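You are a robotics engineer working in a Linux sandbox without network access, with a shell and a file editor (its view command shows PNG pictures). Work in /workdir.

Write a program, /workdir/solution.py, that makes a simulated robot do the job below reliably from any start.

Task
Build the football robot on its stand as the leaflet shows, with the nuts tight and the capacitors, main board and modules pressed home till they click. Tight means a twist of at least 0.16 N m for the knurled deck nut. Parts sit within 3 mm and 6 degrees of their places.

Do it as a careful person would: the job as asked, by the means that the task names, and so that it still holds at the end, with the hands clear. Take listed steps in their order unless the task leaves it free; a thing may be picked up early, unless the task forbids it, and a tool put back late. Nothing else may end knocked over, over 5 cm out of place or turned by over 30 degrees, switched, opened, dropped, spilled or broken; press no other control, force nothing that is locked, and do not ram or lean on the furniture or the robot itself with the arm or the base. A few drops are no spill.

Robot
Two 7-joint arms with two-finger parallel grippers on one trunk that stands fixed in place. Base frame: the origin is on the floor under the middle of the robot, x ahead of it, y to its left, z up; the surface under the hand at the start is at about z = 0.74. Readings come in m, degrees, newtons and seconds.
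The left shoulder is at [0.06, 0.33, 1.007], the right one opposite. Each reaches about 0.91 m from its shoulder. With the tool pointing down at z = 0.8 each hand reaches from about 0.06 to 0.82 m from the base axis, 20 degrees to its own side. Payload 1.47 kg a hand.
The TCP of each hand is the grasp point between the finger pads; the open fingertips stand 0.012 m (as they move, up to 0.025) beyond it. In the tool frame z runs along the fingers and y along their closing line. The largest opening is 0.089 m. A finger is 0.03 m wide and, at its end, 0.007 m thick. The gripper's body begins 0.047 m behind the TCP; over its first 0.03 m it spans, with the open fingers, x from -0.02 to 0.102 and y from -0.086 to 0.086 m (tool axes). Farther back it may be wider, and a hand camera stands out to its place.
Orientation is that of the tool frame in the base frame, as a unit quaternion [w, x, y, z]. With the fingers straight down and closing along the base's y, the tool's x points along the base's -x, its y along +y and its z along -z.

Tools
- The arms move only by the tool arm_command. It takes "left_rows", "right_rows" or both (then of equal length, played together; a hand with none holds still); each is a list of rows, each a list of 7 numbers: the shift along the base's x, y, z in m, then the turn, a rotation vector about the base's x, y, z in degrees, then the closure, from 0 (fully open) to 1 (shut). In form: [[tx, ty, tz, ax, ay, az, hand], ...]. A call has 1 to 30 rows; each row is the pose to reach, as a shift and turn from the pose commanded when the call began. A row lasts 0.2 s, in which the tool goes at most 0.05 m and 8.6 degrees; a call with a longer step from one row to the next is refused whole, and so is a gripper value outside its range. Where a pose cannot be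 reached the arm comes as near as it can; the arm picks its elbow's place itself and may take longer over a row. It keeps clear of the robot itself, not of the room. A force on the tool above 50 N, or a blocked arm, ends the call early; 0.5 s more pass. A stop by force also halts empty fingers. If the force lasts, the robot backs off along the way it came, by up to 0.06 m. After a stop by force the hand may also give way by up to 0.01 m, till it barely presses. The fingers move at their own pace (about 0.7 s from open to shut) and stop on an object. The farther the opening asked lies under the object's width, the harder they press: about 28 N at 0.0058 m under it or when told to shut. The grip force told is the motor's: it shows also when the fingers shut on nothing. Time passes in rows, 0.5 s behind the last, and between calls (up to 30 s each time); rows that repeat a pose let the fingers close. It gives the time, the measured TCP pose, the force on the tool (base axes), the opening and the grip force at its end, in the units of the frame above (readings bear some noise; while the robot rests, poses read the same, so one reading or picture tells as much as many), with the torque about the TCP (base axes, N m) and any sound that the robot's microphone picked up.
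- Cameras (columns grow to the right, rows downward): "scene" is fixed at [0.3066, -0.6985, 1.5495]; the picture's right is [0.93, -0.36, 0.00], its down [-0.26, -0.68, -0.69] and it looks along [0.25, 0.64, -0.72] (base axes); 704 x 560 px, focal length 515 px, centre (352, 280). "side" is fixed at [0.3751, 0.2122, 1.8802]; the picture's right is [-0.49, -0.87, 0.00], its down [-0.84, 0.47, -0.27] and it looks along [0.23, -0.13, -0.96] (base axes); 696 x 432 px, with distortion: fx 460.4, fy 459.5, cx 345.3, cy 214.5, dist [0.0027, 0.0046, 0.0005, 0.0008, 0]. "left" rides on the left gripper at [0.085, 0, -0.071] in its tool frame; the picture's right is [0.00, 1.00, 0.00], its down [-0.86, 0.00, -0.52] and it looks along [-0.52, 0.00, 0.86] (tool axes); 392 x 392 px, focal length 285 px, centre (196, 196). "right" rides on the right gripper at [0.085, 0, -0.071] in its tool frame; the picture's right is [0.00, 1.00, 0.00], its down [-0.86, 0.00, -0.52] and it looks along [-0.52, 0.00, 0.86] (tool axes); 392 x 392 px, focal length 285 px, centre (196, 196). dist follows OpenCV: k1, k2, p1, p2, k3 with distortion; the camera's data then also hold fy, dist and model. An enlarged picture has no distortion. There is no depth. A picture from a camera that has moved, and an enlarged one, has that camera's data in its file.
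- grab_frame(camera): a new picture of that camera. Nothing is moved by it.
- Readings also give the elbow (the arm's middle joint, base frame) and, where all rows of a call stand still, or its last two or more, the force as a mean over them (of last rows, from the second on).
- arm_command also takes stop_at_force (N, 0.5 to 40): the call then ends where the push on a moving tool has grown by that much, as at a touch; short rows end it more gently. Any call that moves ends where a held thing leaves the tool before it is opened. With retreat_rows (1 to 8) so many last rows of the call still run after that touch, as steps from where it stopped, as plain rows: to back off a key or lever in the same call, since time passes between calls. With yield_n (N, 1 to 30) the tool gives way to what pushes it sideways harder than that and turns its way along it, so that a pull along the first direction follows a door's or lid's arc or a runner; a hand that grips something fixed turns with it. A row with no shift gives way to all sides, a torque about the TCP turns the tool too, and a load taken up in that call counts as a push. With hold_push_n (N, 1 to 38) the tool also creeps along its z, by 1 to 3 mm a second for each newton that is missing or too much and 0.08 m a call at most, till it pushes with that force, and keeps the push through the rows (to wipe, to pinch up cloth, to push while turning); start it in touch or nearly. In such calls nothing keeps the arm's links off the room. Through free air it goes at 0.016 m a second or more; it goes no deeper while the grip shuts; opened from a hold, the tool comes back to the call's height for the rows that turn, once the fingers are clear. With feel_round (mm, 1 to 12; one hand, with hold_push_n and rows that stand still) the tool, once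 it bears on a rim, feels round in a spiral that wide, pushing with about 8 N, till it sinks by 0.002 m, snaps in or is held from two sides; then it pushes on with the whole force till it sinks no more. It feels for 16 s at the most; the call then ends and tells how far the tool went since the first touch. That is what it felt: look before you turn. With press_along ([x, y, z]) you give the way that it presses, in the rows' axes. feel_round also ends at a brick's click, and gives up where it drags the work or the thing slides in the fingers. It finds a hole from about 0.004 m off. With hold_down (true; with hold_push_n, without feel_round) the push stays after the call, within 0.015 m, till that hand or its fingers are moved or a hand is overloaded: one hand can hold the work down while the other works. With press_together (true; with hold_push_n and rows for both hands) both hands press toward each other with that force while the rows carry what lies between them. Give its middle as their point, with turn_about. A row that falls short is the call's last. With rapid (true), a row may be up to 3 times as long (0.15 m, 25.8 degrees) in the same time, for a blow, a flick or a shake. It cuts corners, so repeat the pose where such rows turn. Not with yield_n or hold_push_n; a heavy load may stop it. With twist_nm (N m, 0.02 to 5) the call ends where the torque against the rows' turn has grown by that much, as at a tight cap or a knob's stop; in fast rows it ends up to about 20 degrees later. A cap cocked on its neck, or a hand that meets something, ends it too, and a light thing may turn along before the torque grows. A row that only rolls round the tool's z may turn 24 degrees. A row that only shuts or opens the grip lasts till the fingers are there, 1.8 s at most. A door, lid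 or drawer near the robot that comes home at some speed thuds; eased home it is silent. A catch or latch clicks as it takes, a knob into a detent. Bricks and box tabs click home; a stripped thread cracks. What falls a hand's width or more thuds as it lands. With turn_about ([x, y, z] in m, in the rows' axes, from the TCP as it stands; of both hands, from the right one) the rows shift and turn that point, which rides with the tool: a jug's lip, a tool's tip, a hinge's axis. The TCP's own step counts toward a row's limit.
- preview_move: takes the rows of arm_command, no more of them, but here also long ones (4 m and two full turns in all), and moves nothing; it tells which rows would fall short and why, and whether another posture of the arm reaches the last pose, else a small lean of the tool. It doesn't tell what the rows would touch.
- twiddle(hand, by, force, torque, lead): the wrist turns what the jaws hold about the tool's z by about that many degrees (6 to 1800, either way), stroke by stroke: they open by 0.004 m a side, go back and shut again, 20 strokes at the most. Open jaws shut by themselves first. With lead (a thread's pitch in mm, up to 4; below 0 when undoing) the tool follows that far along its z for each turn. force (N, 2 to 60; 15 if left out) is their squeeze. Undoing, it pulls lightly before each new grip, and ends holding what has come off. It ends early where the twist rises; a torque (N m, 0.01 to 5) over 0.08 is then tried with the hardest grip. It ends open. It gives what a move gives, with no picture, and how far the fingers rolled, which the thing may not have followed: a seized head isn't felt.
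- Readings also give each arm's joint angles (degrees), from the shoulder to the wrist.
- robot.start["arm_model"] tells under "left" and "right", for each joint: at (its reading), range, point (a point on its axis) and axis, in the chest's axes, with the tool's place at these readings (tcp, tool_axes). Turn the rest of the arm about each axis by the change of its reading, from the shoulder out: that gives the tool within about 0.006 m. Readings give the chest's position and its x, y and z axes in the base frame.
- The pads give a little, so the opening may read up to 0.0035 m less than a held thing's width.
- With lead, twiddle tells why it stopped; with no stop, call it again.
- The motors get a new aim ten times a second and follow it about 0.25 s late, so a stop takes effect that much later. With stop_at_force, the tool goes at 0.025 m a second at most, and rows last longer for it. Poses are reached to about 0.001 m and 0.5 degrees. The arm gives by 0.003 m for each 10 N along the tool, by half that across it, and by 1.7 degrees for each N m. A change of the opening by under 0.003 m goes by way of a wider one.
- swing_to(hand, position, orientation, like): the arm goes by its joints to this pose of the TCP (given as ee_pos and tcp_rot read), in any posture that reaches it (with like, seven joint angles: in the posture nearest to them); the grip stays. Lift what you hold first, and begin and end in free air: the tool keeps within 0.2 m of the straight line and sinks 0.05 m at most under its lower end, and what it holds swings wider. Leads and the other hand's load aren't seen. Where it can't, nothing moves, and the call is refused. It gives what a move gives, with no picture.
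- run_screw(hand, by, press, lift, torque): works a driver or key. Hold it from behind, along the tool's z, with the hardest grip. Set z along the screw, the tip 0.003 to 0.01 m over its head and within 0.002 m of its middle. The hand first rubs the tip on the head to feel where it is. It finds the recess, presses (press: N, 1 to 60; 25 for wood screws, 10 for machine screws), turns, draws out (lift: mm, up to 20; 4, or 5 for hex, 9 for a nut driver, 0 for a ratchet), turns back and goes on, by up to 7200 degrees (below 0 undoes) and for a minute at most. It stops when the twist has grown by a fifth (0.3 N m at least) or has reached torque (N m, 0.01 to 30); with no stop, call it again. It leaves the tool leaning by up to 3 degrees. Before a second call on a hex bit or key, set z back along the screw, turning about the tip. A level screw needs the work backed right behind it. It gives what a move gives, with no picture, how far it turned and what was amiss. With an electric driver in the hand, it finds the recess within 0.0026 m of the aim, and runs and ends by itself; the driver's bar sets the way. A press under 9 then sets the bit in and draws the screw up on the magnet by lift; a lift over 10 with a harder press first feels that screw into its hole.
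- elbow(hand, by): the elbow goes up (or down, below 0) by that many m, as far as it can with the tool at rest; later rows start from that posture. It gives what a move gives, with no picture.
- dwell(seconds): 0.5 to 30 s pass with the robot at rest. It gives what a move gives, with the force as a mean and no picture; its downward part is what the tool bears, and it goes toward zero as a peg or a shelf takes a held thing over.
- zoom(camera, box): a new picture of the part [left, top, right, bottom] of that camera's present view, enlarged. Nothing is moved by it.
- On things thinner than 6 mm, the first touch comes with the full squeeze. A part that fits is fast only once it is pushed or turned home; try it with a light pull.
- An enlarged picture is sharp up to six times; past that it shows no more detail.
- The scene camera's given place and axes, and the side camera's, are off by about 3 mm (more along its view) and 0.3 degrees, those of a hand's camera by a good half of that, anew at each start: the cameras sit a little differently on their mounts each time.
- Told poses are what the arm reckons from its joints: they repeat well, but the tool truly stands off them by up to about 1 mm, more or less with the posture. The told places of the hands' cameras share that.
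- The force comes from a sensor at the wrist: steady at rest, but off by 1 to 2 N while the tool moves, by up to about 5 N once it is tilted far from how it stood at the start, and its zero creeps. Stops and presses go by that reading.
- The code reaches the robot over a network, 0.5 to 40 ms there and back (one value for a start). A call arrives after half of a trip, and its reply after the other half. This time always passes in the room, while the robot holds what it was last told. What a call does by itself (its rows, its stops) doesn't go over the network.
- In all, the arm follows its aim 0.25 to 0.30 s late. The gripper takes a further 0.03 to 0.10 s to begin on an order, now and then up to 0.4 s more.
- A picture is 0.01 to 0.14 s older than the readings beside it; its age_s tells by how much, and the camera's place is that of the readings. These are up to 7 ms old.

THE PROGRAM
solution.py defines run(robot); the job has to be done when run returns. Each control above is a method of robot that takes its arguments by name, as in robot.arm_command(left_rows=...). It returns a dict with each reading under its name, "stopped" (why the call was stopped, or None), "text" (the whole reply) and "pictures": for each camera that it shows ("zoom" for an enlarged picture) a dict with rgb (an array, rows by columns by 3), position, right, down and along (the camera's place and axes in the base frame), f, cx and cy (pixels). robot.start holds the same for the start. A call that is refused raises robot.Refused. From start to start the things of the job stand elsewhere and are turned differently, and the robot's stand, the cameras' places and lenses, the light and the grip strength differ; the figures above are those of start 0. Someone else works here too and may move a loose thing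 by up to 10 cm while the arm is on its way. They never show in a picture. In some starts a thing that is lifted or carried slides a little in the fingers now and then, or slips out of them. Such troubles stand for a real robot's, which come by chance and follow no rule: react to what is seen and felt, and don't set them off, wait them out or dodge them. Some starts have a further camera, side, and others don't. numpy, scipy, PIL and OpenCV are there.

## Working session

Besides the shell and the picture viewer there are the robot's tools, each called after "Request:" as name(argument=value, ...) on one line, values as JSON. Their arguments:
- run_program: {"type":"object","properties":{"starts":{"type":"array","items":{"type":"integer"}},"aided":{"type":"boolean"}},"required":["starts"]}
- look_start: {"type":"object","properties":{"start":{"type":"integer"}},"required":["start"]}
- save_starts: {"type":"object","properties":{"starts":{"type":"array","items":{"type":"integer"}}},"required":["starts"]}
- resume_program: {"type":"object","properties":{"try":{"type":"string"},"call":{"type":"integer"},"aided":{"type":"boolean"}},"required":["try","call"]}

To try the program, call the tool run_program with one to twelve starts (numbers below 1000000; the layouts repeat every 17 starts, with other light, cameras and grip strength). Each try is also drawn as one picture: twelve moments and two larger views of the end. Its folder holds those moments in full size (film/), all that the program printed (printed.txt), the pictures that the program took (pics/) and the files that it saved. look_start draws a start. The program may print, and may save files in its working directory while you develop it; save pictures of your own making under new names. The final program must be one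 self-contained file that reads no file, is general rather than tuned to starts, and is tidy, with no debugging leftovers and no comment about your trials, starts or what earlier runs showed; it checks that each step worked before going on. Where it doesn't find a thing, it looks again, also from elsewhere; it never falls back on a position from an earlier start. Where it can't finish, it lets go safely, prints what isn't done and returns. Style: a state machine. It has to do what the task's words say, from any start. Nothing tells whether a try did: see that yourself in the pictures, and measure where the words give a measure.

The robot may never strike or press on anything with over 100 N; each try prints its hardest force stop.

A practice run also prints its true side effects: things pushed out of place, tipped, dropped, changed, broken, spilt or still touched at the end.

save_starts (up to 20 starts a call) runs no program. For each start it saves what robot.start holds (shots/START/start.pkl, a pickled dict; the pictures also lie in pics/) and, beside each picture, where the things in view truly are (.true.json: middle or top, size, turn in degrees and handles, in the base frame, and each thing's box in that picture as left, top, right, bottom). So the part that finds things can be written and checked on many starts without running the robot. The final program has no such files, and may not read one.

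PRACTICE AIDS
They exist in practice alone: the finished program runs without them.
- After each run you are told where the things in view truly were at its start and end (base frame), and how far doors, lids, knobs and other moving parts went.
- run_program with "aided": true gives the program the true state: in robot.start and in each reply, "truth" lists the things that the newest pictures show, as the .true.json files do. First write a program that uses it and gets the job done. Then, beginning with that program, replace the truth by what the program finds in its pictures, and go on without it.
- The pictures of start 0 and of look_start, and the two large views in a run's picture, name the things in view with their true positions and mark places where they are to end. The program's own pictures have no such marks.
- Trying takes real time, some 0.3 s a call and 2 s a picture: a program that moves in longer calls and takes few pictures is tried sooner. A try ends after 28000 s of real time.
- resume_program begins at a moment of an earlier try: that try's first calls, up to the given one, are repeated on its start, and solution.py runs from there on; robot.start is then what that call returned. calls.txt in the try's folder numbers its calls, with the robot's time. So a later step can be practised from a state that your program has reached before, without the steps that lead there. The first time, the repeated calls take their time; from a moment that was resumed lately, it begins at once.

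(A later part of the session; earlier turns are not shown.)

```bash
cd /workdir; cat src/60_job.py
```

```text
# ---------------------------------------------------------------- the job

State = enum.Enum("State", "CALIBRATE SURVEY CHOOSE INSPECT PLAN PICK STAGE ALIGN INSERT PRESS SCREW VERIFY REVIEW "
                           "RECOVER FINISH DONE")
PATIENCE = 20       # how often a state may come up for one step
TWISTS = (0.24,) * 15 + (0.2, 0.2, 0.18, 0.18, 0.17, 0.17)     # N m, stroke by stroke: a weak grip slips at the highest
NUT_RUN = 6.0       # how far a nut runs down its post
OVERVIEW = (46, 0, 346, 300)


def centred(held, grip):
    """The pose that a part takes in the tool frame as the fingers close on it."""
    meant = held @ grip.tool
    square = pose(meant[:3, 3] * [1, 0, 1]) @ swing(meant[:3, 1], Y) @ pose(rot=meant[:3, :3])
    return square @ inv(grip.tool)


class Job:
    """The state machine: each state is a method that returns the next state."""

    def __init__(self, robot):
        self.scene, self.hands = Scene(), [Hand(robot, "left"), Hand(robot, "right")]
        self.hand = self.hands[1]           # the one that has the table to itself
        self.thing = self.place = None      # the part in hand or next in turn, and where to look for it
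        self.way = self.held = None         # the plan for it, and its pose in the tool frame while it is held
        self.fast, self.turned = False, 0   # whether it has clicked home or been screwed tight, and how far it has been turned
        self.visits, self.shunned = collections.Counter(), []

    def run(self):
        state = State.CALIBRATE
        while state is not State.DONE:
            state = self.advance(state)

    def advance(self, state):
        self.visits[self.step, state] += 1
        if self.visits[self.step, state] > PATIENCE:
            state = State.FINISH
        try:
            return getattr(self, state.name.lower())()
        except Exception as trouble:
            print(f"{state.name.lower()}: {trouble}")
            self.log("trouble", trouble)
            return State.DONE if state is State.FINISH else State.RECOVER

    @property
    def steps(self):
        """The steps that are still to do."""
        return [step for step in STEPS if not any(thing.seated is step for thing in self.scene.things)]

    @property
    def step(self):
        return next(iter(self.steps), None)

    @property
    def chassis(self):
        return self.scene.all("chassis")[0]

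    def seat(self, step, near):
        """The pose that a step's part is to have: of those that fit, the nearest to a given one."""
        seat = self.scene.all(step.host)[0].pose @ step.seat
        return min((seat @ turn(Z, 360 * k / step.ways) for k in range(step.ways)), key=lambda T: apart(T, near)[1])

    def tries(self, state):
        return self.visits[self.step, state]

    # -- getting about

    def use(self, hand):
        """Give the table to this hand."""
        if hand is not self.hand:
            self.park()
        self.hand = hand
        if hand.tangle > 115:
            self.park()

    def park(self, tangle=80):
        """Take the hand out of the way, and there untangle an arm that is tangled more than that."""
        hand = self.hand
        for goal in (hand.rest, pose(np.r_[hand.pose[:2, 3], 1080], hand.pose[:3, :3])):
            if apart(hand.pose, hand.rest)[0] > 20:
                with contextlib.suppress(OutOfReach):
                    self.fly(goal)
        if hand.tangle > tangle or apart(hand.pose, hand.rest)[0] > 20:
            hand.swing_to_rest()

    def travel(self, goal):
        """Fly to a pose, by way of the resting place if the arm gets tangled."""
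        try:
            self.fly(goal)
        except OutOfReach:
            if self.hand.tangle < 115:
                raise
            self.park()
            self.fly(goal)

    def fly(self, goal):
        """Up, across and down to a pose, over all that stands on the table."""
        hand, level = self.hand, self.scene.level(self.thing if self.held is not None else None) + 18
        riders = [(fingers(round(hand.opening)), np.eye(4)), (PALM, np.eye(4))]
        riders += [(self.thing.kind.shape, self.held)] if self.held is not None else []

        def raised(T):
            for _ in range(3):
                T = hand.eased(shift(z=max(level - min(lowest(shape, T @ S) for shape, S in riders), 0)) @ T)
            return T

        hand.go(*map(raised, [hand.pose, *hand.route([goal], 150, 40)]), goal)

    def outlooks(self, hand, point, distance, count):
        """Poses from which the hand's camera sees a point from well different sides; they vary from look to look."""
        options, level, bodies, rng = [], self.scene.level() + 15, self.scene.bodies(), self.scene.rng
        tall = [thing.body for thing in self.scene.things if np.linalg.norm(thing.middle - point) > 0.6 * thing.kind.shape.radius]
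        for yaw, pitch, lean in itertools.product(np.arange(rng.uniform(0, 20), 360, 20), (-24, -12, 6), (0, 15, 30, 45)):
            T = hand.leaned(viewing(point, yaw, pitch, distance), lean, point)
            eye = (T @ HAND_CAMERA)[:3, 3]
            slant, strain = angle(eye - point, Z), hand.strain(T)
            if strain < 0.9 and slant < 60 and lowest(fingers(89), T) > level:
                hidden = first_hit(tall, eye, unit(point - eye)[None])[0][0] < distance - 25
                cost = 0.4 * strain ** 2 + abs(slant - 36) / 40 + lean / 100 + hidden + rng.uniform(0, 0.15)
                options.append((cost, eye - point, T))
        chosen = []
        while options and len(chosen) < count:
            best = min(range(len(options)), key=lambda k: options[k][0]
                       - sum(min(angle(options[k][1], sight), 60) for _, sight, _ in chosen) / 30)
            option = options.pop(best)
            if hand_gap(option[2], FULL_OPENING, bodies) > 20:
                chosen.append(option)
        return sorted((T for _, _, T in chosen), key=lambda T: hand.winding(T) * np.sign(-hand.winding(hand.pose)))

    def look_round(self, point, reach, distance, count, hand=None):
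        """Pictures of what lies within reach of a point."""
        hand = hand or min(self.hands, key=lambda hand: np.linalg.norm(point - hand.shoulder) - 40 * (hand is self.hand))
        self.use(hand)
        hand.raise_elbow()
        if hand.opening < 20:
            hand.open_to(FULL_OPENING)
        pictures = []
        for T in self.outlooks(hand, point, distance, count):
            with contextlib.suppress(OutOfReach):
                self.travel(T)
            pictures.append(hand.close_up(point[None], reach))
        return pictures

    # -- finding things

    def calibrate(self):
        """Find how each hand's camera sits; where the fingers do not stand out, try before other backgrounds."""
        for hand in self.hands:
            hand.open_to(FULL_OPENING)
            for y in (330, 440, 220):
                if hand.calibrate():
                    break
                self.use(hand)
                self.travel(tool_pose((480, y * hand.side, 1060), 90 * hand.side))
        return State.SURVEY

    def survey(self):
        """Sweep the table with each hand's camera, by another path each time."""
        pictures, sweep = [], sum(count for (_, state), count in self.visits.items() if state is State.SURVEY) - 1
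        for hand in self.hands:
            self.use(hand)
            hand.open_to(FULL_OPENING)
            for k, y in enumerate((560, 455, 325, 195, 65)):
                x, lean = ((480, 10), (570, -1))[(k + sweep) % 2]
                camera = shift(x, (y - 20 * (sweep % 3)) * hand.side, 1185) @ turn(Y, -lean) @ tool_pose((0, 0, 0), 90 * hand.side, 17)
                with contextlib.suppress(OutOfReach):
                    self.travel(camera @ shift(*-HAND_CAMERA[:3, 3]))
                pictures += [hand.picture((0, 0, 236, 236)), hand.picture((156, 0, 392, 236))]
            if hand is self.hands[0] and not self.scene.all("leaflet"):
                self.travel(tool_pose((540 - 15 * (sweep % 3), -10, 1120), 0, -30))
                pictures.append(hand.picture())
        self.scene.find_fixtures(pictures)
        if not self.scene.all("chassis"):
            return State.SURVEY
        self.scene.take_in(pictures)
        if not self.loose():
            self.scene.take_in(pictures, fallen=KINDS[self.step.name])
        return State.REVIEW

    def loose(self):
        return [thing for thing in self.scene.all(self.step.name) if not thing.seated]

    def choose(self):
        self.way = None
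        if not self.steps or not self.loose() and self.tries(State.SURVEY) >= 4:
            return State.FINISH
        if not self.loose():
            return State.INSPECT if self.tries(State.INSPECT) else State.SURVEY
        seat = self.seat(self.step, np.eye(4))[:3, 3]
        self.place = min((thing.middle for thing in self.loose()), key=lambda place: np.linalg.norm(place - seat) - 20 * place[2]
                         + 900 * sum(np.linalg.norm(T[:3, 3] - place) < 45 for hand, T in self.shunned if hand is None))
        return State.INSPECT

    def inspect(self):
        """Look closely at the part; where it is not there or does not lie as usual, look wider and for any way up."""
        kind, least = KINDS[self.step.name], LIKELY - 0.05 * (self.tries(State.INSPECT) - 1)
        for reach, distance in ((kind.shape.radius + 45, 270), (190, 400)):
            pictures = self.look_round(self.place, reach, distance, 3)
            for fallen in (None, kind):
                self.scene.take_in(pictures, around(self.place, reach), fallen)
                near = [thing for thing in self.loose() if np.linalg.norm(thing.middle - self.place) < reach - 20]
                thing = min(near, key=lambda thing: np.linalg.norm(thing.middle - self.place), default=None)
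                if thing and thing.merit > SURE and not self.scene.missing(kind):
                    break
            if thing and thing.merit > least:
                well_seen = distance < 300 and np.linalg.norm(thing.middle - self.place) < 30
                self.thing, self.place = thing, thing.middle
                return State.PLAN if well_seen else State.INSPECT
        return State.SURVEY if self.tries(State.SURVEY) < 4 else State.CHOOSE

    def planner(self):
        return Planner(self.scene, self.hands, self.thing, self.step, self.shunned)

    def on_post(self):
        """Whether the part in turn is a nut that already stands on its post, and so must not be pulled."""
        away = self.thing.middle - self.seat(self.step, np.eye(4))[:3, 3]
        return self.step.finish == "screw" and np.hypot(*away[:2]) < 6 and away[2] > -5

    def plan(self):
        if self.on_post():
            level = self.seat(self.step, np.eye(4))[2, 3] + max(NUT_RUN - THREAD * self.turned / 360, 0)
            self.thing.pose = shift(*self.thing.middle[:2], level)
        elif self.thing.kind.shape.round:
            self.thing.pose = self.thing.pose @ turn(Z, heading(self.thing.pose[2, :2]))
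        self.way = self.planner().plan()
        if self.way is None:
            self.shunned.append((None, pose(self.place)))
            return State.CHOOSE
        return State.PICK

    # -- handling

    def pick(self):
        hand, grip, thing = self.way.hand, self.way.grip, self.thing
        shape, others = thing.kind.shape, self.scene.bodies(thing)
        self.use(hand)
        hand.open_to(self.way.opening)
        self.travel(thing.pose @ grip.tool @ shift(z=-HOVER))
        picture = hand.close_up(apply(thing.pose, shape.corners))
        thing.pose, borne = refine(shape, thing.pose, [picture], (0.8, 0.8, 0.3, 0.3, 0.3, 0.1 if shape.round else 1), others)
        self.log("hover", borne, thing, picture)
        if borne < (0.4 if self.tries(State.PICK) < 5 else 0.25) * thing.borne:
            return State.INSPECT
        tool = thing.pose @ grip.tool
        if not hand.feel_to(tool @ shift(z=-8), tool, force=7):
            raise Trouble(f"the fingers met something on their way to the {thing.kind.name}")
        hand.settle(tool)
        hand.open_to(0)
        self.log("grip", hand.opening, grip.width, hand.force)
        if not -3 < hand.opening - grip.width < 2:
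            raise Trouble(f"the fingers closed to {hand.opening:.0f} mm on the {thing.kind.name}")
        self.held = centred(inv(hand.pose) @ thing.pose, grip)
        if self.way.final and self.on_post():
            return State.SCREW
        self.lift(LIFT)
        self.check_hold(0.8)
        return State.ALIGN if self.way.final else State.STAGE

    def lift(self, height):
        """Lift the held part straight up; if it is stuck, leave it."""
        start = self.hand.pose
        on_robot = np.linalg.norm((start - self.chassis.pose)[:2, 3]) < 100
        force, stride = (min(5 + self.tries(State.RECOVER), 9), 2) if on_robot else (14, 5)
        if not self.hand.feel_to(shift(z=height) @ start, force=force, stride=stride) and self.holds():
            self.hand.feel_to(start, force=18, stride=stride)
            self.let_go(6)
            raise Trouble(f"the {self.thing.kind.name} does not come up")

    def holds(self):
        return self.held is not None and self.hand.opening > max(self.way.grip.width - 9, 5)

    def check_hold(self, depth=0.4):
        """See that the part is still in the fingers, and how it sits there; its depth may be off by that much."""
        hand, thing, shape = self.hand, self.thing, self.thing.kind.shape
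        if not self.holds():
            raise Trouble(f"the {thing.kind.name} has slipped out")
        picture = hand.close_up(apply(hand.pose @ self.held, shape.corners), 10)
        tool = hand.tool_in(picture)

        def fit(held, slope, slide, *sigma):
            """The fit from a pose that has slid so far along the pads, at that slope to the fingers."""
            pivot = tool @ shift(z=tip_depth(hand.opening) - 6) @ turn(Y, slope)
            start = pose(slide * pivot[:3, 2]) @ tool @ held
            return refine(shape, start, [picture], (*sigma, 0.1 if shape.round else 0.5), self.scene.bodies(thing), pivot)

        T, borne = fit(self.held, 0, 0, 0.7, 0.4, depth, 0.4, 1.5)
        then, now = (heading(-S[2, [2, 0]]) for S in (thing.pose @ inv(self.held), tool))
        slid, borne_slid = max((fit(self.held, slope, slide, 1 + abs(slide) / 12, 0.4, 2.5, 0.5, 5) for slide in (-4, 0, 5, 10, 15)
                                for slope in np.linspace(then, now, 1 + round(abs(now - then) / 30))), key=lambda fit: fit[1])
        self.log("held", borne, offset(inv(tool) @ T, self.held), borne_slid, offset(inv(tool) @ slid, self.held), hand.opening, (picture, shape, T))
        if borne_slid > 1.12 * borne + 0.03:
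            T, borne = fit(inv(tool) @ slid, 0, 0, 0.7, 0.4, 0.7, 0.4, 1.5)
            self.log("SLID", borne, (picture, shape, T))
        self.held, thing.pose = inv(tool) @ T, T
        if borne < 0.17:
            raise Trouble(f"the {thing.kind.name} does not sit in the fingers as it should")
        return picture

    def let_go(self, extra):
        hand = self.hand
        self.thing.pose, self.held = hand.pose @ self.held, None
        self.place = self.thing.middle
        hand.open_to(hand.opening + extra)
        hand.go(hand.pose @ shift(z=-HOVER), pace=0.4)

    def stage(self):
        """Put the part down on the table, to grip it anew."""
        hand, goal = self.hand, self.way.goal
        self.travel(shift(z=28) @ goal @ inv(self.held))
        with contextlib.suppress(Trouble):
            self.check_hold()
        for force in (4, 6):
            if self.holds() and self.height() > 2.5:
                hand.feel_to(shift(z=-8) @ goal @ inv(self.held), force=force, stride=2)
                self.log("staged", hand.force, self.height())
        self.let_go(10)
        return State.INSPECT

    def refit(self, thing, pictures, width):
        """The level pose of the chassis or of a fitted part, as these pictures show it."""
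        shape = CHASSIS if thing is self.chassis else thing.kind.shape
        lean, spin = (1.0, 1.5) if thing.kind.name == "deck" else (0.1, 0.8)
        sigma = width, width, 0.35, lean, lean, spin * width
        T, borne = refine(shape, thing.pose, pictures, sigma, self.scene.bodies(thing))
        self.log(thing.kind.name, borne, offset(T, thing.pose), (pictures[-1], shape, T))
        return levelled(T, thing.pose[2, 3]) if borne > 0.25 else thing.pose

    def track(self, pictures, width):
        """Follow the robot that is being built as it shifts on its stand."""
        topmost = next((deck for deck in self.scene.all("deck") if deck.seated), self.chassis)
        move = self.refit(topmost, pictures, width) @ inv(topmost.pose)
        for thing in self.scene.things:
            if thing.seated or thing is self.chassis:
                thing.pose = move @ thing.pose
        for board in self.scene.all("board"):
            if board.seated:
                board.pose = self.refit(board, pictures, 0.4)

    def align(self):
        """Bring the part over its seat, and see the two together."""
        hand, step = self.hand, self.step
        self.travel(shift(z=step.rise) @ self.way.goal @ inv(self.held))
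        self.check_hold()
        home = self.way.goal @ inv(self.held)
        if max(apart(home, self.way.goal @ self.way.grip.tool)) > 3:
            if hand.strain(home) > 1 or hand_gap(home, hand.opening + 5, self.scene.bodies(self.thing)) < 0.3:
                raise Trouble(f"the {step.name} has slid too far to be fitted")
        if step.rise > step.entry + 20:
            hand.go(shift(z=step.rise) @ home, pace=0.4)
        if not hand.feel_to(shift(z=step.entry + 8) @ home, force=8):
            raise Trouble(f"the {step.name} met something above its seat")
        self.track([self.check_hold(), hand.picture(OVERVIEW)], 1.0)
        self.way.goal = self.seat(step, self.way.goal)
        return State.INSERT

    def height(self):
        """How high the held part is over the place where it is to be let go."""
        return (self.hand.pose @ self.held)[2, 3] - self.way.goal[2, 3]

    def insert(self):
        def entered():
            return self.height() < (4 if step.finish == "rest" else step.entry - 2) or step.finish == "click" and hand.clicked

        hand, step, home = self.hand, self.step, self.way.goal @ inv(self.held)
        hand.settle(shift(z=step.entry + 4) @ home)
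        hand.heard.clear()
        self.log("over", self.height(), offset(hand.pose, home))
        hand.feel_to(shift(z=-3) @ home, force=5, stride=1.5)
        self.log("down", self.height(), offset(hand.pose, home), hand.force, bool(hand.stopped), hand.heard, hand.elbow.round())
        for _ in range(1 + (step.entry > 20)):
            if self.holds() and not entered():
                hand.play([hand.pose] * 3, hold_push_n=12, feel_round=3, press_along=[0, 0, -1])
                self.log("felt", self.height(), offset(hand.pose, home), hand.force, hand.text)
        if not self.holds() or not entered():
            raise Trouble(f"the {step.name} does not go in")
        self.fast, self.turned = False, 0
        if step.finish == "rest":
            self.let_go(5)
        return {"rest": State.VERIFY, "click": State.PRESS, "screw": State.SCREW}[step.finish]

    def press(self):
        """Press the part home: as it is held, or else with the shut fingertips."""
        hand, shape = self.hand, self.thing.kind.shape
        if self.held is not None:
            if not hand.clicked:
                hand.feel_to(shift(z=-18) @ hand.pose, force=15, stride=1.5)
            self.log("pressed", self.height(), hand.force, hand.stopped, hand.heard)
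            self.let_go(5)
        if not hand.clicked:
            top = self.way.goal @ pose(shape.corners[:, 2].max() * Z, self.way.grip.tool[:3, :3]) @ shift(z=-tip_depth(0))
            hand.open_to(0)
            self.travel(shift(z=self.step.entry + 8) @ top)
            hand.feel_to(shift(z=-25) @ top, force=32, stride=1.5)
            self.log("tips", offset(hand.pose, top), hand.force, hand.stopped, hand.heard)
            hand.go(shift(z=HOVER) @ top, pace=0.4)
            hand.open_to(self.way.opening)
        self.fast = hand.clicked
        return State.VERIFY

    def screw(self):
        """Run the nut down till it is tight; where it binds too soon or does not take, bring it off again."""
        hand, grip = self.hand, self.way.grip
        tool = levelled(hand.pose @ self.held, self.way.goal[2, 3] + self.height()) @ grip.tool
        self.thing.pose, self.held, self.place = self.way.goal, None, self.way.goal[:3, 3]
        hand.open_to(grip.width + 8)
        hand.settle(tool)
        for twist in TWISTS:
            degrees = hand.stroke(tool, grip.width + 8, twist)
            self.turned += degrees
            tool[:2, 3] = (tool[:2, 3] + hand.pose[:2, 3]) / 2
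            tool[2, 3] = max(tool[2, 3] - THREAD * degrees / 360, (self.way.goal @ grip.tool)[2, 3])
            self.log("stroke", twist, self.turned, offset(hand.pose, tool)[:3], hand.force, hand.torque[2], hand.opening)
            if abs(hand.opening - grip.width) > 3:
                raise Trouble("the nut is not on its post")
            if hand.stopped:
                break
        self.fast = bool(hand.stopped) and self.turned > 1400
        if hand.stopped and not self.fast:
            hand.unscrew()
        if not self.fast and hand.feel_to(shift(z=8) @ hand.pose, force=4, stride=1):
            self.held = inv(grip.tool)
            raise Trouble("the nut does not run down")
        hand.open_to(grip.width + 8)
        hand.go(hand.pose @ shift(z=-HOVER), pace=0.4)
        return State.VERIFY

    # -- checking

    def sits(self, thing, step, pictures, width):
        """Whether these pictures show a part in its seat."""
        shape, seat = thing.kind.shape, self.seat(step, thing.pose)
        sigma = width, width, width, 2 * width, 2 * width, 0.1 if shape.round else 2 * width
        T, thing.borne = refine(shape, seat, pictures, sigma, self.scene.bodies(thing))
        distance, degrees = apart(T, seat)
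        self.log("sits", thing.kind.name, thing.borne, offset(T, seat), (pictures[-1], shape, T))
        good = thing.borne > 0.24 and distance < 3 and degrees < 5.5
        thing.pose = levelled(T, seat[2, 3]) if good else T
        return good

    def look_over(self, count, hand=None):
        """Pictures of the robot from all round, and its pose by them."""
        pictures = self.look_round(self.chassis.pose[:3, 3] + 40 * Z, 105, 290, count, hand)
        self.track(pictures, 1.5)
        return pictures

    def verify(self):
        """See that the part is in its seat: from where the hand is, or in doubt from all round."""
        step, thing = self.step, self.thing
        thing.pose = self.way.goal
        if step.finish == "screw" or not self.sits(thing, step, [self.hand.picture(OVERVIEW)], 1.0):
            thing.pose = self.way.goal
            if not self.sits(thing, step, self.look_over(3, self.hand), 1.5):
                if not self.fast and step.finish != "screw":
                    print(f"verify: the {step.name} is not in its seat")
                    self.place = thing.middle
                    return State.PLAN if thing.borne > 0.4 else State.INSPECT
                thing.pose = self.seat(step, thing.pose)
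        if step.finish == "click" and not self.fast and self.tries(State.PRESS) < 3:
            self.way.goal = thing.pose
            return State.PRESS
        if step.finish != "rest" and not self.fast:
            print(f"perhaps not done: {step}")
        thing.seated, self.shunned, self.way, self.turned = step, [], None, 0
        return State.REVIEW if self.step is None or self.step.name == "deck" else State.CHOOSE

    def review(self):
        """Look the robot over: a part that has left its seat has to be fitted again."""
        covered = any(deck.seated for deck in self.scene.all("deck"))
        parts = [thing for thing in self.scene.things if thing.seated and thing.seated.finish == "rest"
                 and (not covered or thing.kind.name == "battery")]
        for _ in range(2):
            pictures = self.look_over(3)
            parts = [thing for thing in parts if not self.sits(thing, thing.seated, pictures, 1.5)]
            if not parts:
                break
        for thing in parts:
            print(f"review: the {thing.kind.name} has left its seat")
            thing.seated = None
        return State.CHOOSE

    # -- setbacks and the end

    def recover(self):
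        """Get the hand free, and choose where to go on."""
        hand, way = self.hand, self.way
        hand.open_to(0 if self.held is not None else hand.opening + 8 * (hand.closure > 0.99))
        if way:
            self.shunned.append((way.hand, (self.thing.pose if self.held is None else way.goal) @ way.grip.tool))
        if self.holds():
            self.lift(max(self.step.rise - self.height(), 3) if way.final else 20)
            if way.final and self.tries(State.ALIGN) % 3:
                return State.ALIGN
            self.way = self.planner().put_down(hand, Grip(inv(self.held), way.grip.width))
            if self.way and self.tries(State.RECOVER) < PATIENCE - 2:
                return State.STAGE
            self.way = way
            return State.FINISH
        if self.held is not None:
            self.place = np.r_[apply(hand.pose @ self.held, self.thing.kind.shape.middle)[:2], TABLE + 20]
            self.held = None
            self.scene.things.remove(self.thing)
        if lowest(fingers(round(hand.opening)), hand.pose) < self.scene.level():
            with contextlib.suppress(OutOfReach):
                hand.go(hand.pose @ shift(z=-45), pace=0.4)
        if self.tries(State.RECOVER) % 3 == 0:
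            self.park(0)
        self.way = None
        return State.SURVEY if not self.scene.all("chassis") else State.INSPECT if way else State.CHOOSE

    def finish(self):
        """Let go of what is still held, take the hands away, and tell what is not done."""
        for step in self.steps:
            print(f"not done: {step}")
        if self.holds():
            self.hand.feel_to(shift(z=-200) @ self.hand.pose, force=4)
            self.let_go(10)
        self.park()
        return State.DONE

    def log(self, *what):
        pass


def run(robot):
    Job(robot).run()
```

```bash
cd /workdir; cat src/10_geometry.py src/15_paints.py src/20_models.py
```

```text
import collections
import contextlib
import dataclasses
import enum
import functools
import itertools

import cv2
import numpy as np
from scipy import ndimage
from scipy.spatial import ConvexHull, cKDTree
from scipy.spatial.transform import Rotation

# ---------------------------------------------------------------- geometry

X, Y, Z = np.eye(3)


def unit(v):
    v = np.asarray(v, float)
    return v / np.maximum(np.linalg.norm(v, axis=-1, keepdims=True), 1e-12)


def pose(at=(0, 0, 0), rot=None):
    """A 4 x 4 pose from a place and a rotation matrix."""
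    T = np.eye(4)
    T[:3, 3] = at
    if rot is not None:
        T[:3, :3] = rot
    return T


def shift(x=0.0, y=0.0, z=0.0):
    return pose((x, y, z))


def turn(axis, degrees=1.0):
    """The pose that turns about an axis through the origin."""
    return pose(rot=Rotation.from_rotvec(np.asarray(axis, float) * degrees, degrees=True).as_matrix())


def inv(T):
    return pose(-T[:3, :3].T @ T[:3, 3], T[:3, :3].T)


def apply(T, points):
    return np.asarray(points, float) @ T[:3, :3].T + T[:3, 3]


def rotvec(T):
    return Rotation.from_matrix(T[:3, :3]).as_rotvec(degrees=True)


def nudge(T, step):
    """T shifted by step[:3] and turned about its own origin by the rotation vector step[3:]."""
    return pose(T[:3, 3] + step[:3], turn(step[3:])[:3, :3] @ T[:3, :3])


def offset(T, ref):
    """The step that nudges ref onto T."""
    return np.r_[T[:3, 3] - ref[:3, 3], rotvec(T @ inv(ref))]


def apart(A, B):
    """Distance and angle between two poses."""
    step = offset(A, B)
    return np.linalg.norm(step[:3]), np.linalg.norm(step[3:])


def angle(a, b):
    return np.degrees(np.arccos(np.clip(unit(a) @ unit(b), -1, 1)))


def swing(a, b):
    """The shortest turn that takes direction a to direction b."""
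    return turn(unit(np.cross(a, b)), angle(a, b))


def heading(v):
    return np.degrees(np.arctan2(v[1], v[0]))


def levelled(T, height):
    return shift(*T[:2, 3], height) @ turn(Z, heading(T[:3, 0]))


def arc(radius, start, stop, count):
    a = np.radians(np.linspace(start, stop, count))
    return radius * np.c_[np.cos(a), np.sin(a)]


def spread(lo, hi, step):
    """The middles of equal pieces of about that length."""
    count = int(abs(hi - lo) / step + 0.937) or 1
    return lo + (hi - lo) * (np.arange(count) + 0.5) / count


# ---------------------------------------------------------------- solid models

class Solid:
    """A convex prism of one paint: a counter-clockwise outline swept from lo to hi along a frame's z."""

    def __init__(self, outline, lo, hi, paint, frame=np.eye(4), bevel=0.0, radius=None):
        self.outline, self.lo, self.hi = np.asarray(outline, float), lo, hi
        self.paint, self.frame, self.bevel, self.radius = paint, frame, bevel, radius
        self.sides = np.roll(self.outline, -1, 0) - self.outline
        self.normals = unit(np.c_[self.sides[:, 1], -self.sides[:, 0], np.zeros(len(self.sides))])

    def moved(self, T):
        return Solid(self.outline, self.lo, self.hi, self.paint, T @ self.frame, self.bevel, self.radius)

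    def planes(self):
        normals = np.r_[self.normals, [Z, -Z]]
        reach = np.r_[np.sum(self.normals[:, :2] * self.outline, 1), self.hi, -self.lo]
        normals = normals @ self.frame[:3, :3].T
        return np.c_[normals, reach + normals @ self.frame[:3, 3]]

    def corners(self):
        return apply(self.frame, [[*p, z] for p in self.outline for z in (self.lo, self.hi)])

    def rim(self, step):
        """Places round the outline, with their outward normals."""
        if self.radius:
            a = spread(0, 2 * np.pi, min(step / self.radius, 0.6))
            return [(self.radius * n, n) for n in np.c_[np.cos(a), np.sin(a), 0 * a]]
        return [(np.r_[p + side * s, 0], n) for p, side, n in zip(self.outline, self.sides, self.normals)
                for s in spread(0, 1, step / np.linalg.norm(side))]

    def edges(self, step):
        """Rows of: centre of rounding, tangent, both face normals (zero on a rod's side), rounding radius."""
        b, rows = self.bevel, []
        flat = self.hi - self.lo < 0.3
        for p, n in self.rim(step):
            for z, up in ((self.hi, Z),) if flat else ((self.lo, -Z), (self.hi, Z)):
                rows.append([*(p + z * Z - b * (n + up)), *np.cross(Z, n), *n, *up, b])
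        for z in () if flat else spread(self.lo + b, self.hi - b, step):
            if self.radius:
                rows += [[0, 0, z, 0, 0, way, 0, 0, 0, 0, 0, 0, self.radius] for way in (1, -1)]
                continue
            for p, n, m in zip(self.outline, self.normals, np.roll(self.normals, 1, 0)):
                if n @ m < 0.9:
                    rows.append([*(np.r_[p, z] - b * (n + m)), *Z, *n, *m, b])
        rows = np.array(rows)
        rows[:, :12] = (rows[:, :12].reshape(-1, 3) @ self.frame[:3, :3].T).reshape(-1, 12)
        rows[:, :3] += self.frame[:3, 3]
        return rows

    def skin(self, step):
        """Rows of: a point of the surface, its normal, the area that it stands for."""
        rim, heights = self.rim(step), spread(self.lo, self.hi, step)
        area = np.linalg.norm(self.sides, axis=1).sum() * (self.hi - self.lo) / len(rim) / len(heights)
        rows = [[*(p + z * Z), *n, area] for p, n in rim for z in heights] if area > 0.1 * step else []
        (x0, y0), (x1, y1) = self.outline.min(0), self.outline.max(0)
        grid = np.array([[x, y] for x in spread(x0, x1, step) for y in spread(y0, y1, step)])
        inside = grid[(grid @ self.normals[:, :2].T <= np.sum(self.normals[:, :2] * self.outline, 1)).all(1)]
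        area = (x1 - x0) * (y1 - y0) / len(grid)
        rows += [[*p, z, *up, area] for p in inside for z, up in ((self.lo, -Z), (self.hi, Z))]
        rows = np.array(rows).reshape(-1, 7)
        return np.c_[apply(self.frame, rows[:, :3]), rows[:, 3:6] @ self.frame[:3, :3].T, rows[:, 6]]


def span(extent):
    """A pair of limits; one number stands for a width about zero."""
    return (-extent / 2, extent / 2) if np.isscalar(extent) else tuple(sorted(extent))


def box(xs, ys, zs, paint, bevel=0.0):
    (x0, x1), (y0, y1) = span(xs), span(ys)
    return Solid([[x0, y0], [x1, y0], [x1, y1], [x0, y1]], *span(zs), paint, bevel=bevel)


def rod(axis, through, diameter, ends, paint, bevel=0.0):
    """A cylinder through a point; its ends are measured from there along the axis."""
    count = 8 if diameter < 8 else 14 if diameter < 30 else 22
    outline = arc(diameter / (1 + np.cos(np.pi / count)), 0, 360, count + 1)[:-1]
    frame = pose(through) @ (turn(X, 180) if axis[2] == -1 else swing(Z, axis))
    return Solid(outline, *span(ends), paint, frame, bevel, diameter / 2)


def patch(xs, ys, z, paint):
    return box(xs, ys, (z - 0.05, z + 0.05), paint)


def spot(axis, at, diameter, paint):
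    return rod(axis, at, diameter, 0.1, paint)


def fence(xs, ys, wall, height, paint):
    """Four walls round a pocket."""
    (x0, x1), (y0, y1), zs = span(xs), span(ys), (0, height)
    return [box((x0 - wall, x1 + wall), ends, zs, paint) for ends in ((y0 - wall, y0), (y1, y1 + wall))] + \
           [box(ends, ys, zs, paint) for ends in ((x0 - wall, x0), (x1, x1 + wall))]


def placed(T, solids):
    return [s.moved(T) for s in solids]


class Shape:
    """Solids that move as one, with the samples that fitting and clearance checks need."""

    def __init__(self, solids, step=2.0):
        self.solids, self.step = solids, step
        planes = [s.planes() for s in solids]
        self.planes = np.concatenate(planes)
        self.first = np.cumsum([0] + [len(p) for p in planes[:-1]])
        self.paints = np.array([PAINT_NAMES.index(s.paint) for s in solids])
        corners = np.concatenate([s.corners() for s in solids])
        self.corners = corners[ConvexHull(corners).vertices]
        self.middle = (corners.min(0) + corners.max(0)) / 2
        self.radius = np.linalg.norm(corners - self.middle, axis=1).max()
        self.round = all(s.radius and abs(s.frame[2, 2]) > 0.99 for s in solids)

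    def edges(self):
        """Edge samples and the solid of each."""
        rows = [s.edges(self.step) for s in self.solids]
        return np.concatenate(rows), np.repeat(np.arange(len(rows)), [len(r) for r in rows])

    def skin(self):
        """Surface samples that lie open, and the paint of each."""
        rows = [s.skin(1.6 * self.step) for s in self.solids]
        paints = np.repeat(self.paints, [len(r) for r in rows])
        rows = np.concatenate(rows)
        lies_open = self.distance(rows[:, :3] + 0.02 * rows[:, 3:6]) > 0
        return rows[lies_open], paints[lies_open]

    def cloud(self):
        return np.r_[self.skin[0][:, :3], self.corners]

    def distance(self, points):
        """About how far points lie outside the shape; below zero inside."""
        beyond = points @ self.planes[:, :3].T - self.planes[:, 3]
        return np.maximum.reduceat(beyond, self.first, 1).min(1)

    def cast(self, origins, rays):
        """Distance to the first hit of each ray (inf where none) and the solid that is hit."""
        planes = self.planes.astype(np.float32)
        slope = rays.astype(np.float32) @ planes[:, :3].T
        slope[np.abs(slope) < 1e-7] = 1e-7
        t = (planes[:, 3] - np.atleast_2d(origins).astype(np.float32) @ planes[:, :3].T) / slope
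        enter = np.maximum.reduceat(np.where(slope < 0, t, -np.inf), self.first, 1)
        leave = np.minimum.reduceat(np.where(slope > 0, t, np.inf), self.first, 1)
        enter[(enter > leave) | (enter < 0)] = np.inf
        return enter.min(1), enter.argmin(1)


# ---------------------------------------------------------------- paints

DARK, RED, ORANGE, YELLOW, GREEN, BLUE, WOOD, GREY, EDGE = HUES = range(9)

# Typical colour of each paint, the hue that it answers to, and those that it may give rise to under some light.
PAINTS = {
    "metal": ((125, 120, 100), {}, (DARK, YELLOW, WOOD)),
    "plate": ((125, 120, 100), {GREY: 0.6}, (DARK, YELLOW, WOOD)),
    "black": ((35, 32, 28), {DARK: 0.85}, ()),
    "print": ((110, 100, 85), {GREY: 0.4, EDGE: 0.7}, HUES),
    "red": ((170, 25, 20), {RED: 1}, (DARK, ORANGE)),
    "orange": ((175, 65, 20), {ORANGE: 1}, (DARK, RED, YELLOW, WOOD)),
    "yellow": ((205, 140, 35), {YELLOW: 1}, (ORANGE, WOOD)),
    "green": ((25, 85, 35), {GREEN: 0.9}, (DARK,)),
    "blue": ((45, 65, 140), {BLUE: 1}, (DARK,)),
    "teal": ((15, 85, 115), {BLUE: 0.7}, (DARK,)),
    "wood": ((180, 125, 65), {WOOD: 1}, (ORANGE, YELLOW)),
    "white": ((215, 200, 170), {}, (YELLOW,)),
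    "paper": ((215, 200, 170), {}, HUES),
    "finger": ((30, 28, 25), {}, HUES),
    "table": ((185, 170, 145), {}, ()),
}
PAINT_NAMES = list(PAINTS)
PAINT_RGB = np.array([rgb for rgb, _, _ in PAINTS.values()], float)
PAINT_HUES = np.array([[hues.get(hue, 0) for hue in HUES] for _, hues, _ in PAINTS.values()], np.float32)
SHINY = np.isin(PAINT_NAMES, ["metal", "plate"])
VIVID = np.isin(PAINT_NAMES, ["black", "red", "orange", "green", "blue"])


def table_colour(rgb, on_table):
    """The colour of the bare table in a picture: that of the brighter ones among the paler pixels."""
    pixels = rgb[on_table if on_table.mean() > 0.1 else np.ones_like(on_table)][::7].astype(float)
    paleness = pixels[:, 2] / (pixels[:, 0] + 30)
    pixels = pixels[(paleness > 0.8 * np.percentile(paleness, 85)) & (pixels[:, 1] >= 0.7 * np.percentile(pixels[:, 1], 85))]
    return np.percentile(pixels, 60, axis=0) + 1 if len(pixels) else PAINT_RGB[-1]


def thin_edges(smooth):
    """Lines one pixel wide along the sharp edges, from 0 to 1 by their contrast."""
    dx, dy = cv2.Sobel(smooth, -1, 1, 0), cv2.Sobel(smooth, -1, 0, 1)
    strength = np.maximum(np.sqrt(np.sum(dx * dx + dy * dy, 2)) / 3 - 14, 0)
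    return (cv2.Canny(dx.astype(np.int16), dy.astype(np.int16), 20, 30, L2gradient=True) > 0) * strength / (strength + 20)


def blur_hue(layer, hue, blur):
    """A blurred hue map; that of the edges keeps its strength whatever the blur."""
    layer = cv2.GaussianBlur(layer, (0, 0), blur)
    return 1.2 * np.tanh(1.6 * blur * layer) if hue == EDGE else layer


def hue_maps(rgb, smooth, white):
    """How much (0 to 255) each pixel looks like each of HUES, given the colour of the bare table."""
    colour = (rgb / white).astype(np.float32)
    hue = (cv2.cvtColor(colour, cv2.COLOR_RGB2HSV)[..., 0] + 60) % 360 - 60
    value = colour.max(2)
    strength = (value - colour.min(2)) / (value + 0.15)

    def band(x, *knots):
        return np.interp(x, knots, (0, 1, 1, 0)[:len(knots)])

    vivid = band(strength, 0.36, 0.52)
    glare = band(colour[..., 1], 1.16, 1.28)
    maps = [vivid * band(hue, -35, -20, 9, 15), vivid * band(hue, 9, 15, 26, 32),
            np.maximum(band(strength, 0.43, 0.56) * band(hue, 26, 33, 62, 75), 0.8 * glare),
            band(strength, 0.15, 0.3) * band(hue, 75, 95, 170, 190) * (1 - glare),
            band(strength, 0.28, 0.44) * band(hue, 185, 200, 250, 270) * (1 - glare),
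            band(strength, 0.18, 0.28, 0.45, 0.56) * band(hue, 20, 28, 42, 50) * band(value, 0.35, 0.55)]
    plain = np.clip(1 - sum(maps), 0, 1)
    dark, grey = plain * (1 - band(value, 0.25, 0.5)), plain * (1 - band(value, 0.55, 0.9))
    return (255 * np.dstack([dark, *maps, grey * (1 - dark), thin_edges(smooth)])).round().astype(np.uint8)
# ---------------------------------------------------------------- the things of the job
# Each part is modelled as it sits in the finished robot: x to the right, y to the back, z up from its foot.

TABLE = 740.0
CHASSIS_TOP = 28.0
DECK_LEVEL, DECK_THICK, DECK_TOP = 58.0, 2.5, 60.5
POSTS, POST_HEIGHT = ((0, 25), (76, 10), (-76, 10)), 73.0
WHEELS = [turn(Z, a - 90) @ shift(58.15) for a in (136, -136, 59, -59)]


def ring(x, y):
    outer, inner = arc(14.9, 15, 375, 13), arc(11.9, 15, 375, 13)
    return [Solid([inner[k], outer[k], outer[k + 1], inner[k + 1]], 0, 8.2, "black", shift(x, y)) for k in range(12)]


def chassis_solids():
    plate = [(44.7, -70), (79.5, -11), (72.9, 31.2), (28.2, 74.5)]
    solids = [Solid(plate + [(-x, y) for x, y in plate[::-1]], -3, 0, "metal")]
    solids += [Solid(np.r_[arc(87.5, a, b, 6), arc(74, b, a, 2)], -3, 0, "metal")
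               for a, b in ((-9.5, 24.5), (68, 112), (155.5, 189.5))]
    solids += ring(34, 2) + ring(-34, 2)
    solids += fence(27.6, (-42.9, 8.9), 2.5, 6.8, "orange") + fence(37.2, (57.9, 79.1), 2.2, 16, "orange")
    solids += [rod(Z, (x, y, 0), 5.9, (0, POST_HEIGHT), "metal", 0.5) for x, y in POSTS]
    pins = [(32, -60, 0), (-32, -60, 0)] + [apply(T, (0, y, 0)) for T in WHEELS for y in (12, -12)]
    return solids + [rod(Z, pin, 4, (0, 7.2), "metal", 0.8) for pin in pins]


def drive_solids():
    solids = [box((-12, 14.7), 38, (0, 8), "metal"), box((12.1, 14.7), 38, (8, 56.1), "metal", 0.5),
              box((9.3, 12.1), 36.6, (17, 55), "green", 0.4), rod(X, (0, 0, 36), 35.6, (-7.9, 9.3), "black", 0.8),
              spot(-X, (-7.9, 0, 36), 12.6, "metal"), spot(X, (28.5, 0, 21.2), 5.5, "metal"),
              rod(X, (0, 0, 21.2), 37.5, (15.7, 19.7), "black"),
              rod(X, (0, 0, 21.2), 53.6, (19.7, 28.5), "metal", 0.5)]
    solids += [spot(way * Z, (0, y, 4 + 4 * way), 4.9, "black") for y in (12, -12) for way in (1, -1)]
    roller = rod(Y, (24.1, 0, 23), 10.6, 2.8, "black", 1)
    return solids + [roller.moved(shift(z=21.2) @ turn(X, k * 360 / 21)) for k in range(21)]


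def module_solids(wide, deep, paint):
    return [box(wide + 0.2, deep + 0.2, (0, 7), paint), box(wide, deep, (7, 16), paint, 0.6), patch(16, 6, 16, "white")]


def deck_solids():
    return [Solid(arc(87.5, -53.1, 233.1, 48), 0, DECK_THICK, "plate"), box(39.8, (-34.8, -20.9), (DECK_THICK, 13), "black"),
            patch(37.8, (57.6, 79.4), DECK_THICK, "table")] + [spot(Z, (x, y, DECK_THICK), 7.4, "table") for x, y in POSTS]


def battery_solids():
    def slab(xs, foot, proud, paint):
        side = [(9.25 + proud, foot), (9.25 + proud, 85.5), (5.2 + proud, 95.2 + proud)]
        return Solid(side + [(-y, z) for y, z in side[::-1]], *xs, paint, pose(rot=np.array([Y, Z, X]).T))

    return [slab((-16, 16), 0, 0, "black"), slab((8.4, 16.1), 82, 0.1, "teal"), box(34.4, 13.4, (26, 84.5), "metal"),
            box((-12, 8), (-9.35, -9.25), (5, 51.7), "white"), box(15.2, 8.4, (94, 101.3), "yellow", 0.5)] \
        + [solid for x in (3.5, -3.5) for solid in (rod(Z, (x, 0, 0), 6.8, (101.3, 109.3), "yellow"),
                                                    spot(Z, (x, 0, 109.3), 3.7, "black"))]


CHASSIS = Shape(chassis_solids(), 2.5)
CHASSIS_ON_STAND = Shape(CHASSIS.solids + [box(210, 210, (-CHASSIS_TOP, 8 - CHASSIS_TOP), "wood", 1)], 2.5)
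DRIVE = Shape(drive_solids())
DECK = Shape(deck_solids(), 3)
SOLENOID = Shape([box(26, 50, (0, 2), "metal", 0.4), box(26, (-25, -22.4), (0, 28), "metal", 1),
                  box(26, (22.4, 25), (0, 28), "metal", 1), rod(Y, (0, 0, 15.2), 25, 44.8, "orange"),
                  rod(Y, (0, 0, 15.2), 8, (-41.8, -25), "metal"), box(34, (-45, -41.8), (8, 20.2), "metal", 1)])
DRIBBLER = Shape([box(75.9, 16, (42.2, 54), "blue", 1.4), box((26, 38), 16, (0, 42.2), "blue", 0.3),
                  box((-38, -26), 16, (0, 42.2), "blue", 0.3), rod(X, (0, 0, 30.8), 12.8, 52, "orange"),
                  spot(Z, (32, 0, 54.3), 4.4, "metal"), spot(Z, (-32, 0, 54.3), 4.4, "metal")])
CAPACITOR = Shape([rod(Z, (0, 0, 0), 22, (0, 50), "black", 1.4), spot(Z, (0, 0, 50), 17.1, "metal"),
                   rod(Z, (0, 0, 0), 22.2, (29.7, 35.8), "yellow")], 1.5)
SLEEVE = Shape([rod(Z, (0, 0, 0), 12.9, (0, 58), "red", 0.5), spot(Z, (0, 0, 58), 6.8, "black"),
                spot(-Z, (0, 0, 0), 6.8, "black")], 1.5)
NUT = Shape([rod(Z, (0, 0, 0), 22.5, (4.3, 14), "yellow"), rod(Z, (0, 0, 0), 12, (0, 4.3), "yellow"),
             spot(Z, (0, 0, 14), 6.4, "black"), spot(-Z, (0, 0, 0), 6.4, "black")], 1.5)
BOARD = Shape([box(99.9, 56, (11.8, 13.9), "green"), box(22.1, 22.1, (13.9, 30.2), "metal"),
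               box((-39, -27), 17.9, (13.9, 19.5), "blue", 0.3), box((25.5, 40.5), 14.9, (13.9, 19.5), "red", 0.3),
               patch((19.9, 46.1), 32.2, 13.9, "white"), patch((-46.1, -19.9), 32.2, 13.9, "white"),
               box(72.9, (-23.5, -18.1), (13.9, 17.3), "black")]
              + [rod(Z, (x, y, 0), 5, (0, 11.8), "yellow") for x in (45, -45) for y in (23, -23)], 2.5)
GYRO = Shape(module_solids(22.8, 22.8, "red"), 1.5)
RADIO = Shape(module_solids(19.8, 25.8, "blue"), 1.5)
BATTERY = Shape(battery_solids(), 2)
RAIL = Shape([box(325, 50, (0, 11.5), "wood", 0.5)], 5)
RACK = Shape([box(250, 56, (0, 9), "wood", 0.5)] + placed(shift(82, 0, 9), fence(38, 23, 3, 16, "wood")), 5)
LEAFLET = Shape(placed(turn(X, 55.5), [box(420, (10, 312), (-3, 0), "paper"), patch((-200, 48), (287, 307), 0, "print")]
                       + [spot(Z, (82 * column, y, 0), 62, "print") for column in range(-2, 3) for y in (133, 225)]
                       + [spot(Z, (x, 50, 0), size, "print") for x, size in ((-160, 45), (-40, 68), (119, 68))]), 8)


# ---------------------------------------------------------------- the hand

FULL_OPENING = 89.0
CAMERA_SIZE, CAMERA_FOCUS = 392, 285.0
HAND_CAMERA = pose((85, 0, -71), turn(Y, -31.13)[:3, :3] @ turn(Z, 90)[:3, :3])


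def tip_depth(opening):
    """How far the fingertips stand beyond the TCP."""
    return np.sqrt(57 ** 2 - (opening / 2 - 8.5) ** 2) - 32.2


@functools.lru_cache(None)
def fingers(opening):
    """Both fingers with their links, in the tool frame."""
    y, z = opening / 2, tip_depth(opening)
    link = [(y + 3, z - 37), (y - 2, z - 72), (y + 25, z - 100), (y + 50 - y / 5, z - 64 - y / 3), (y + 17, z - 40)]
    one = [box(30, (y, y + 7), (z - 38, z), "finger"), box(17, (y + 7, y + 13), (z - 40, z - 8), "finger"),
           Solid(link, -14, 14, "finger", pose(rot=np.array([Y, Z, X]).T))]
    return Shape(one + placed(turn(Z, 180), one), 4)


def pads(opening):
    """The ends of both fingers, as the hand's camera sees them."""
    y, z = opening / 2, tip_depth(opening) - 1.2
    one = [box(30, (y, y + 7.5), (z - 34, z), "black", 0.8)]
    return Shape(one + placed(turn(Z, 180), one), 1)


PALM = Shape([box(54, 102, (-110, -46), "finger"), box(76, 102, (-170, -110), "finger"),
              rod(Z, (0, 0, 0), 100, (-300, -170), "finger"), box((-57, -27), 34, (-124, -77), "finger")]
             + placed(HAND_CAMERA, [box(28, 26, (-27, 0), "finger"), box(14, (0, 80), (-21, -7), "finger")]), 6)
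PALM_FRONT = Shape(PALM.solids[:1])
```

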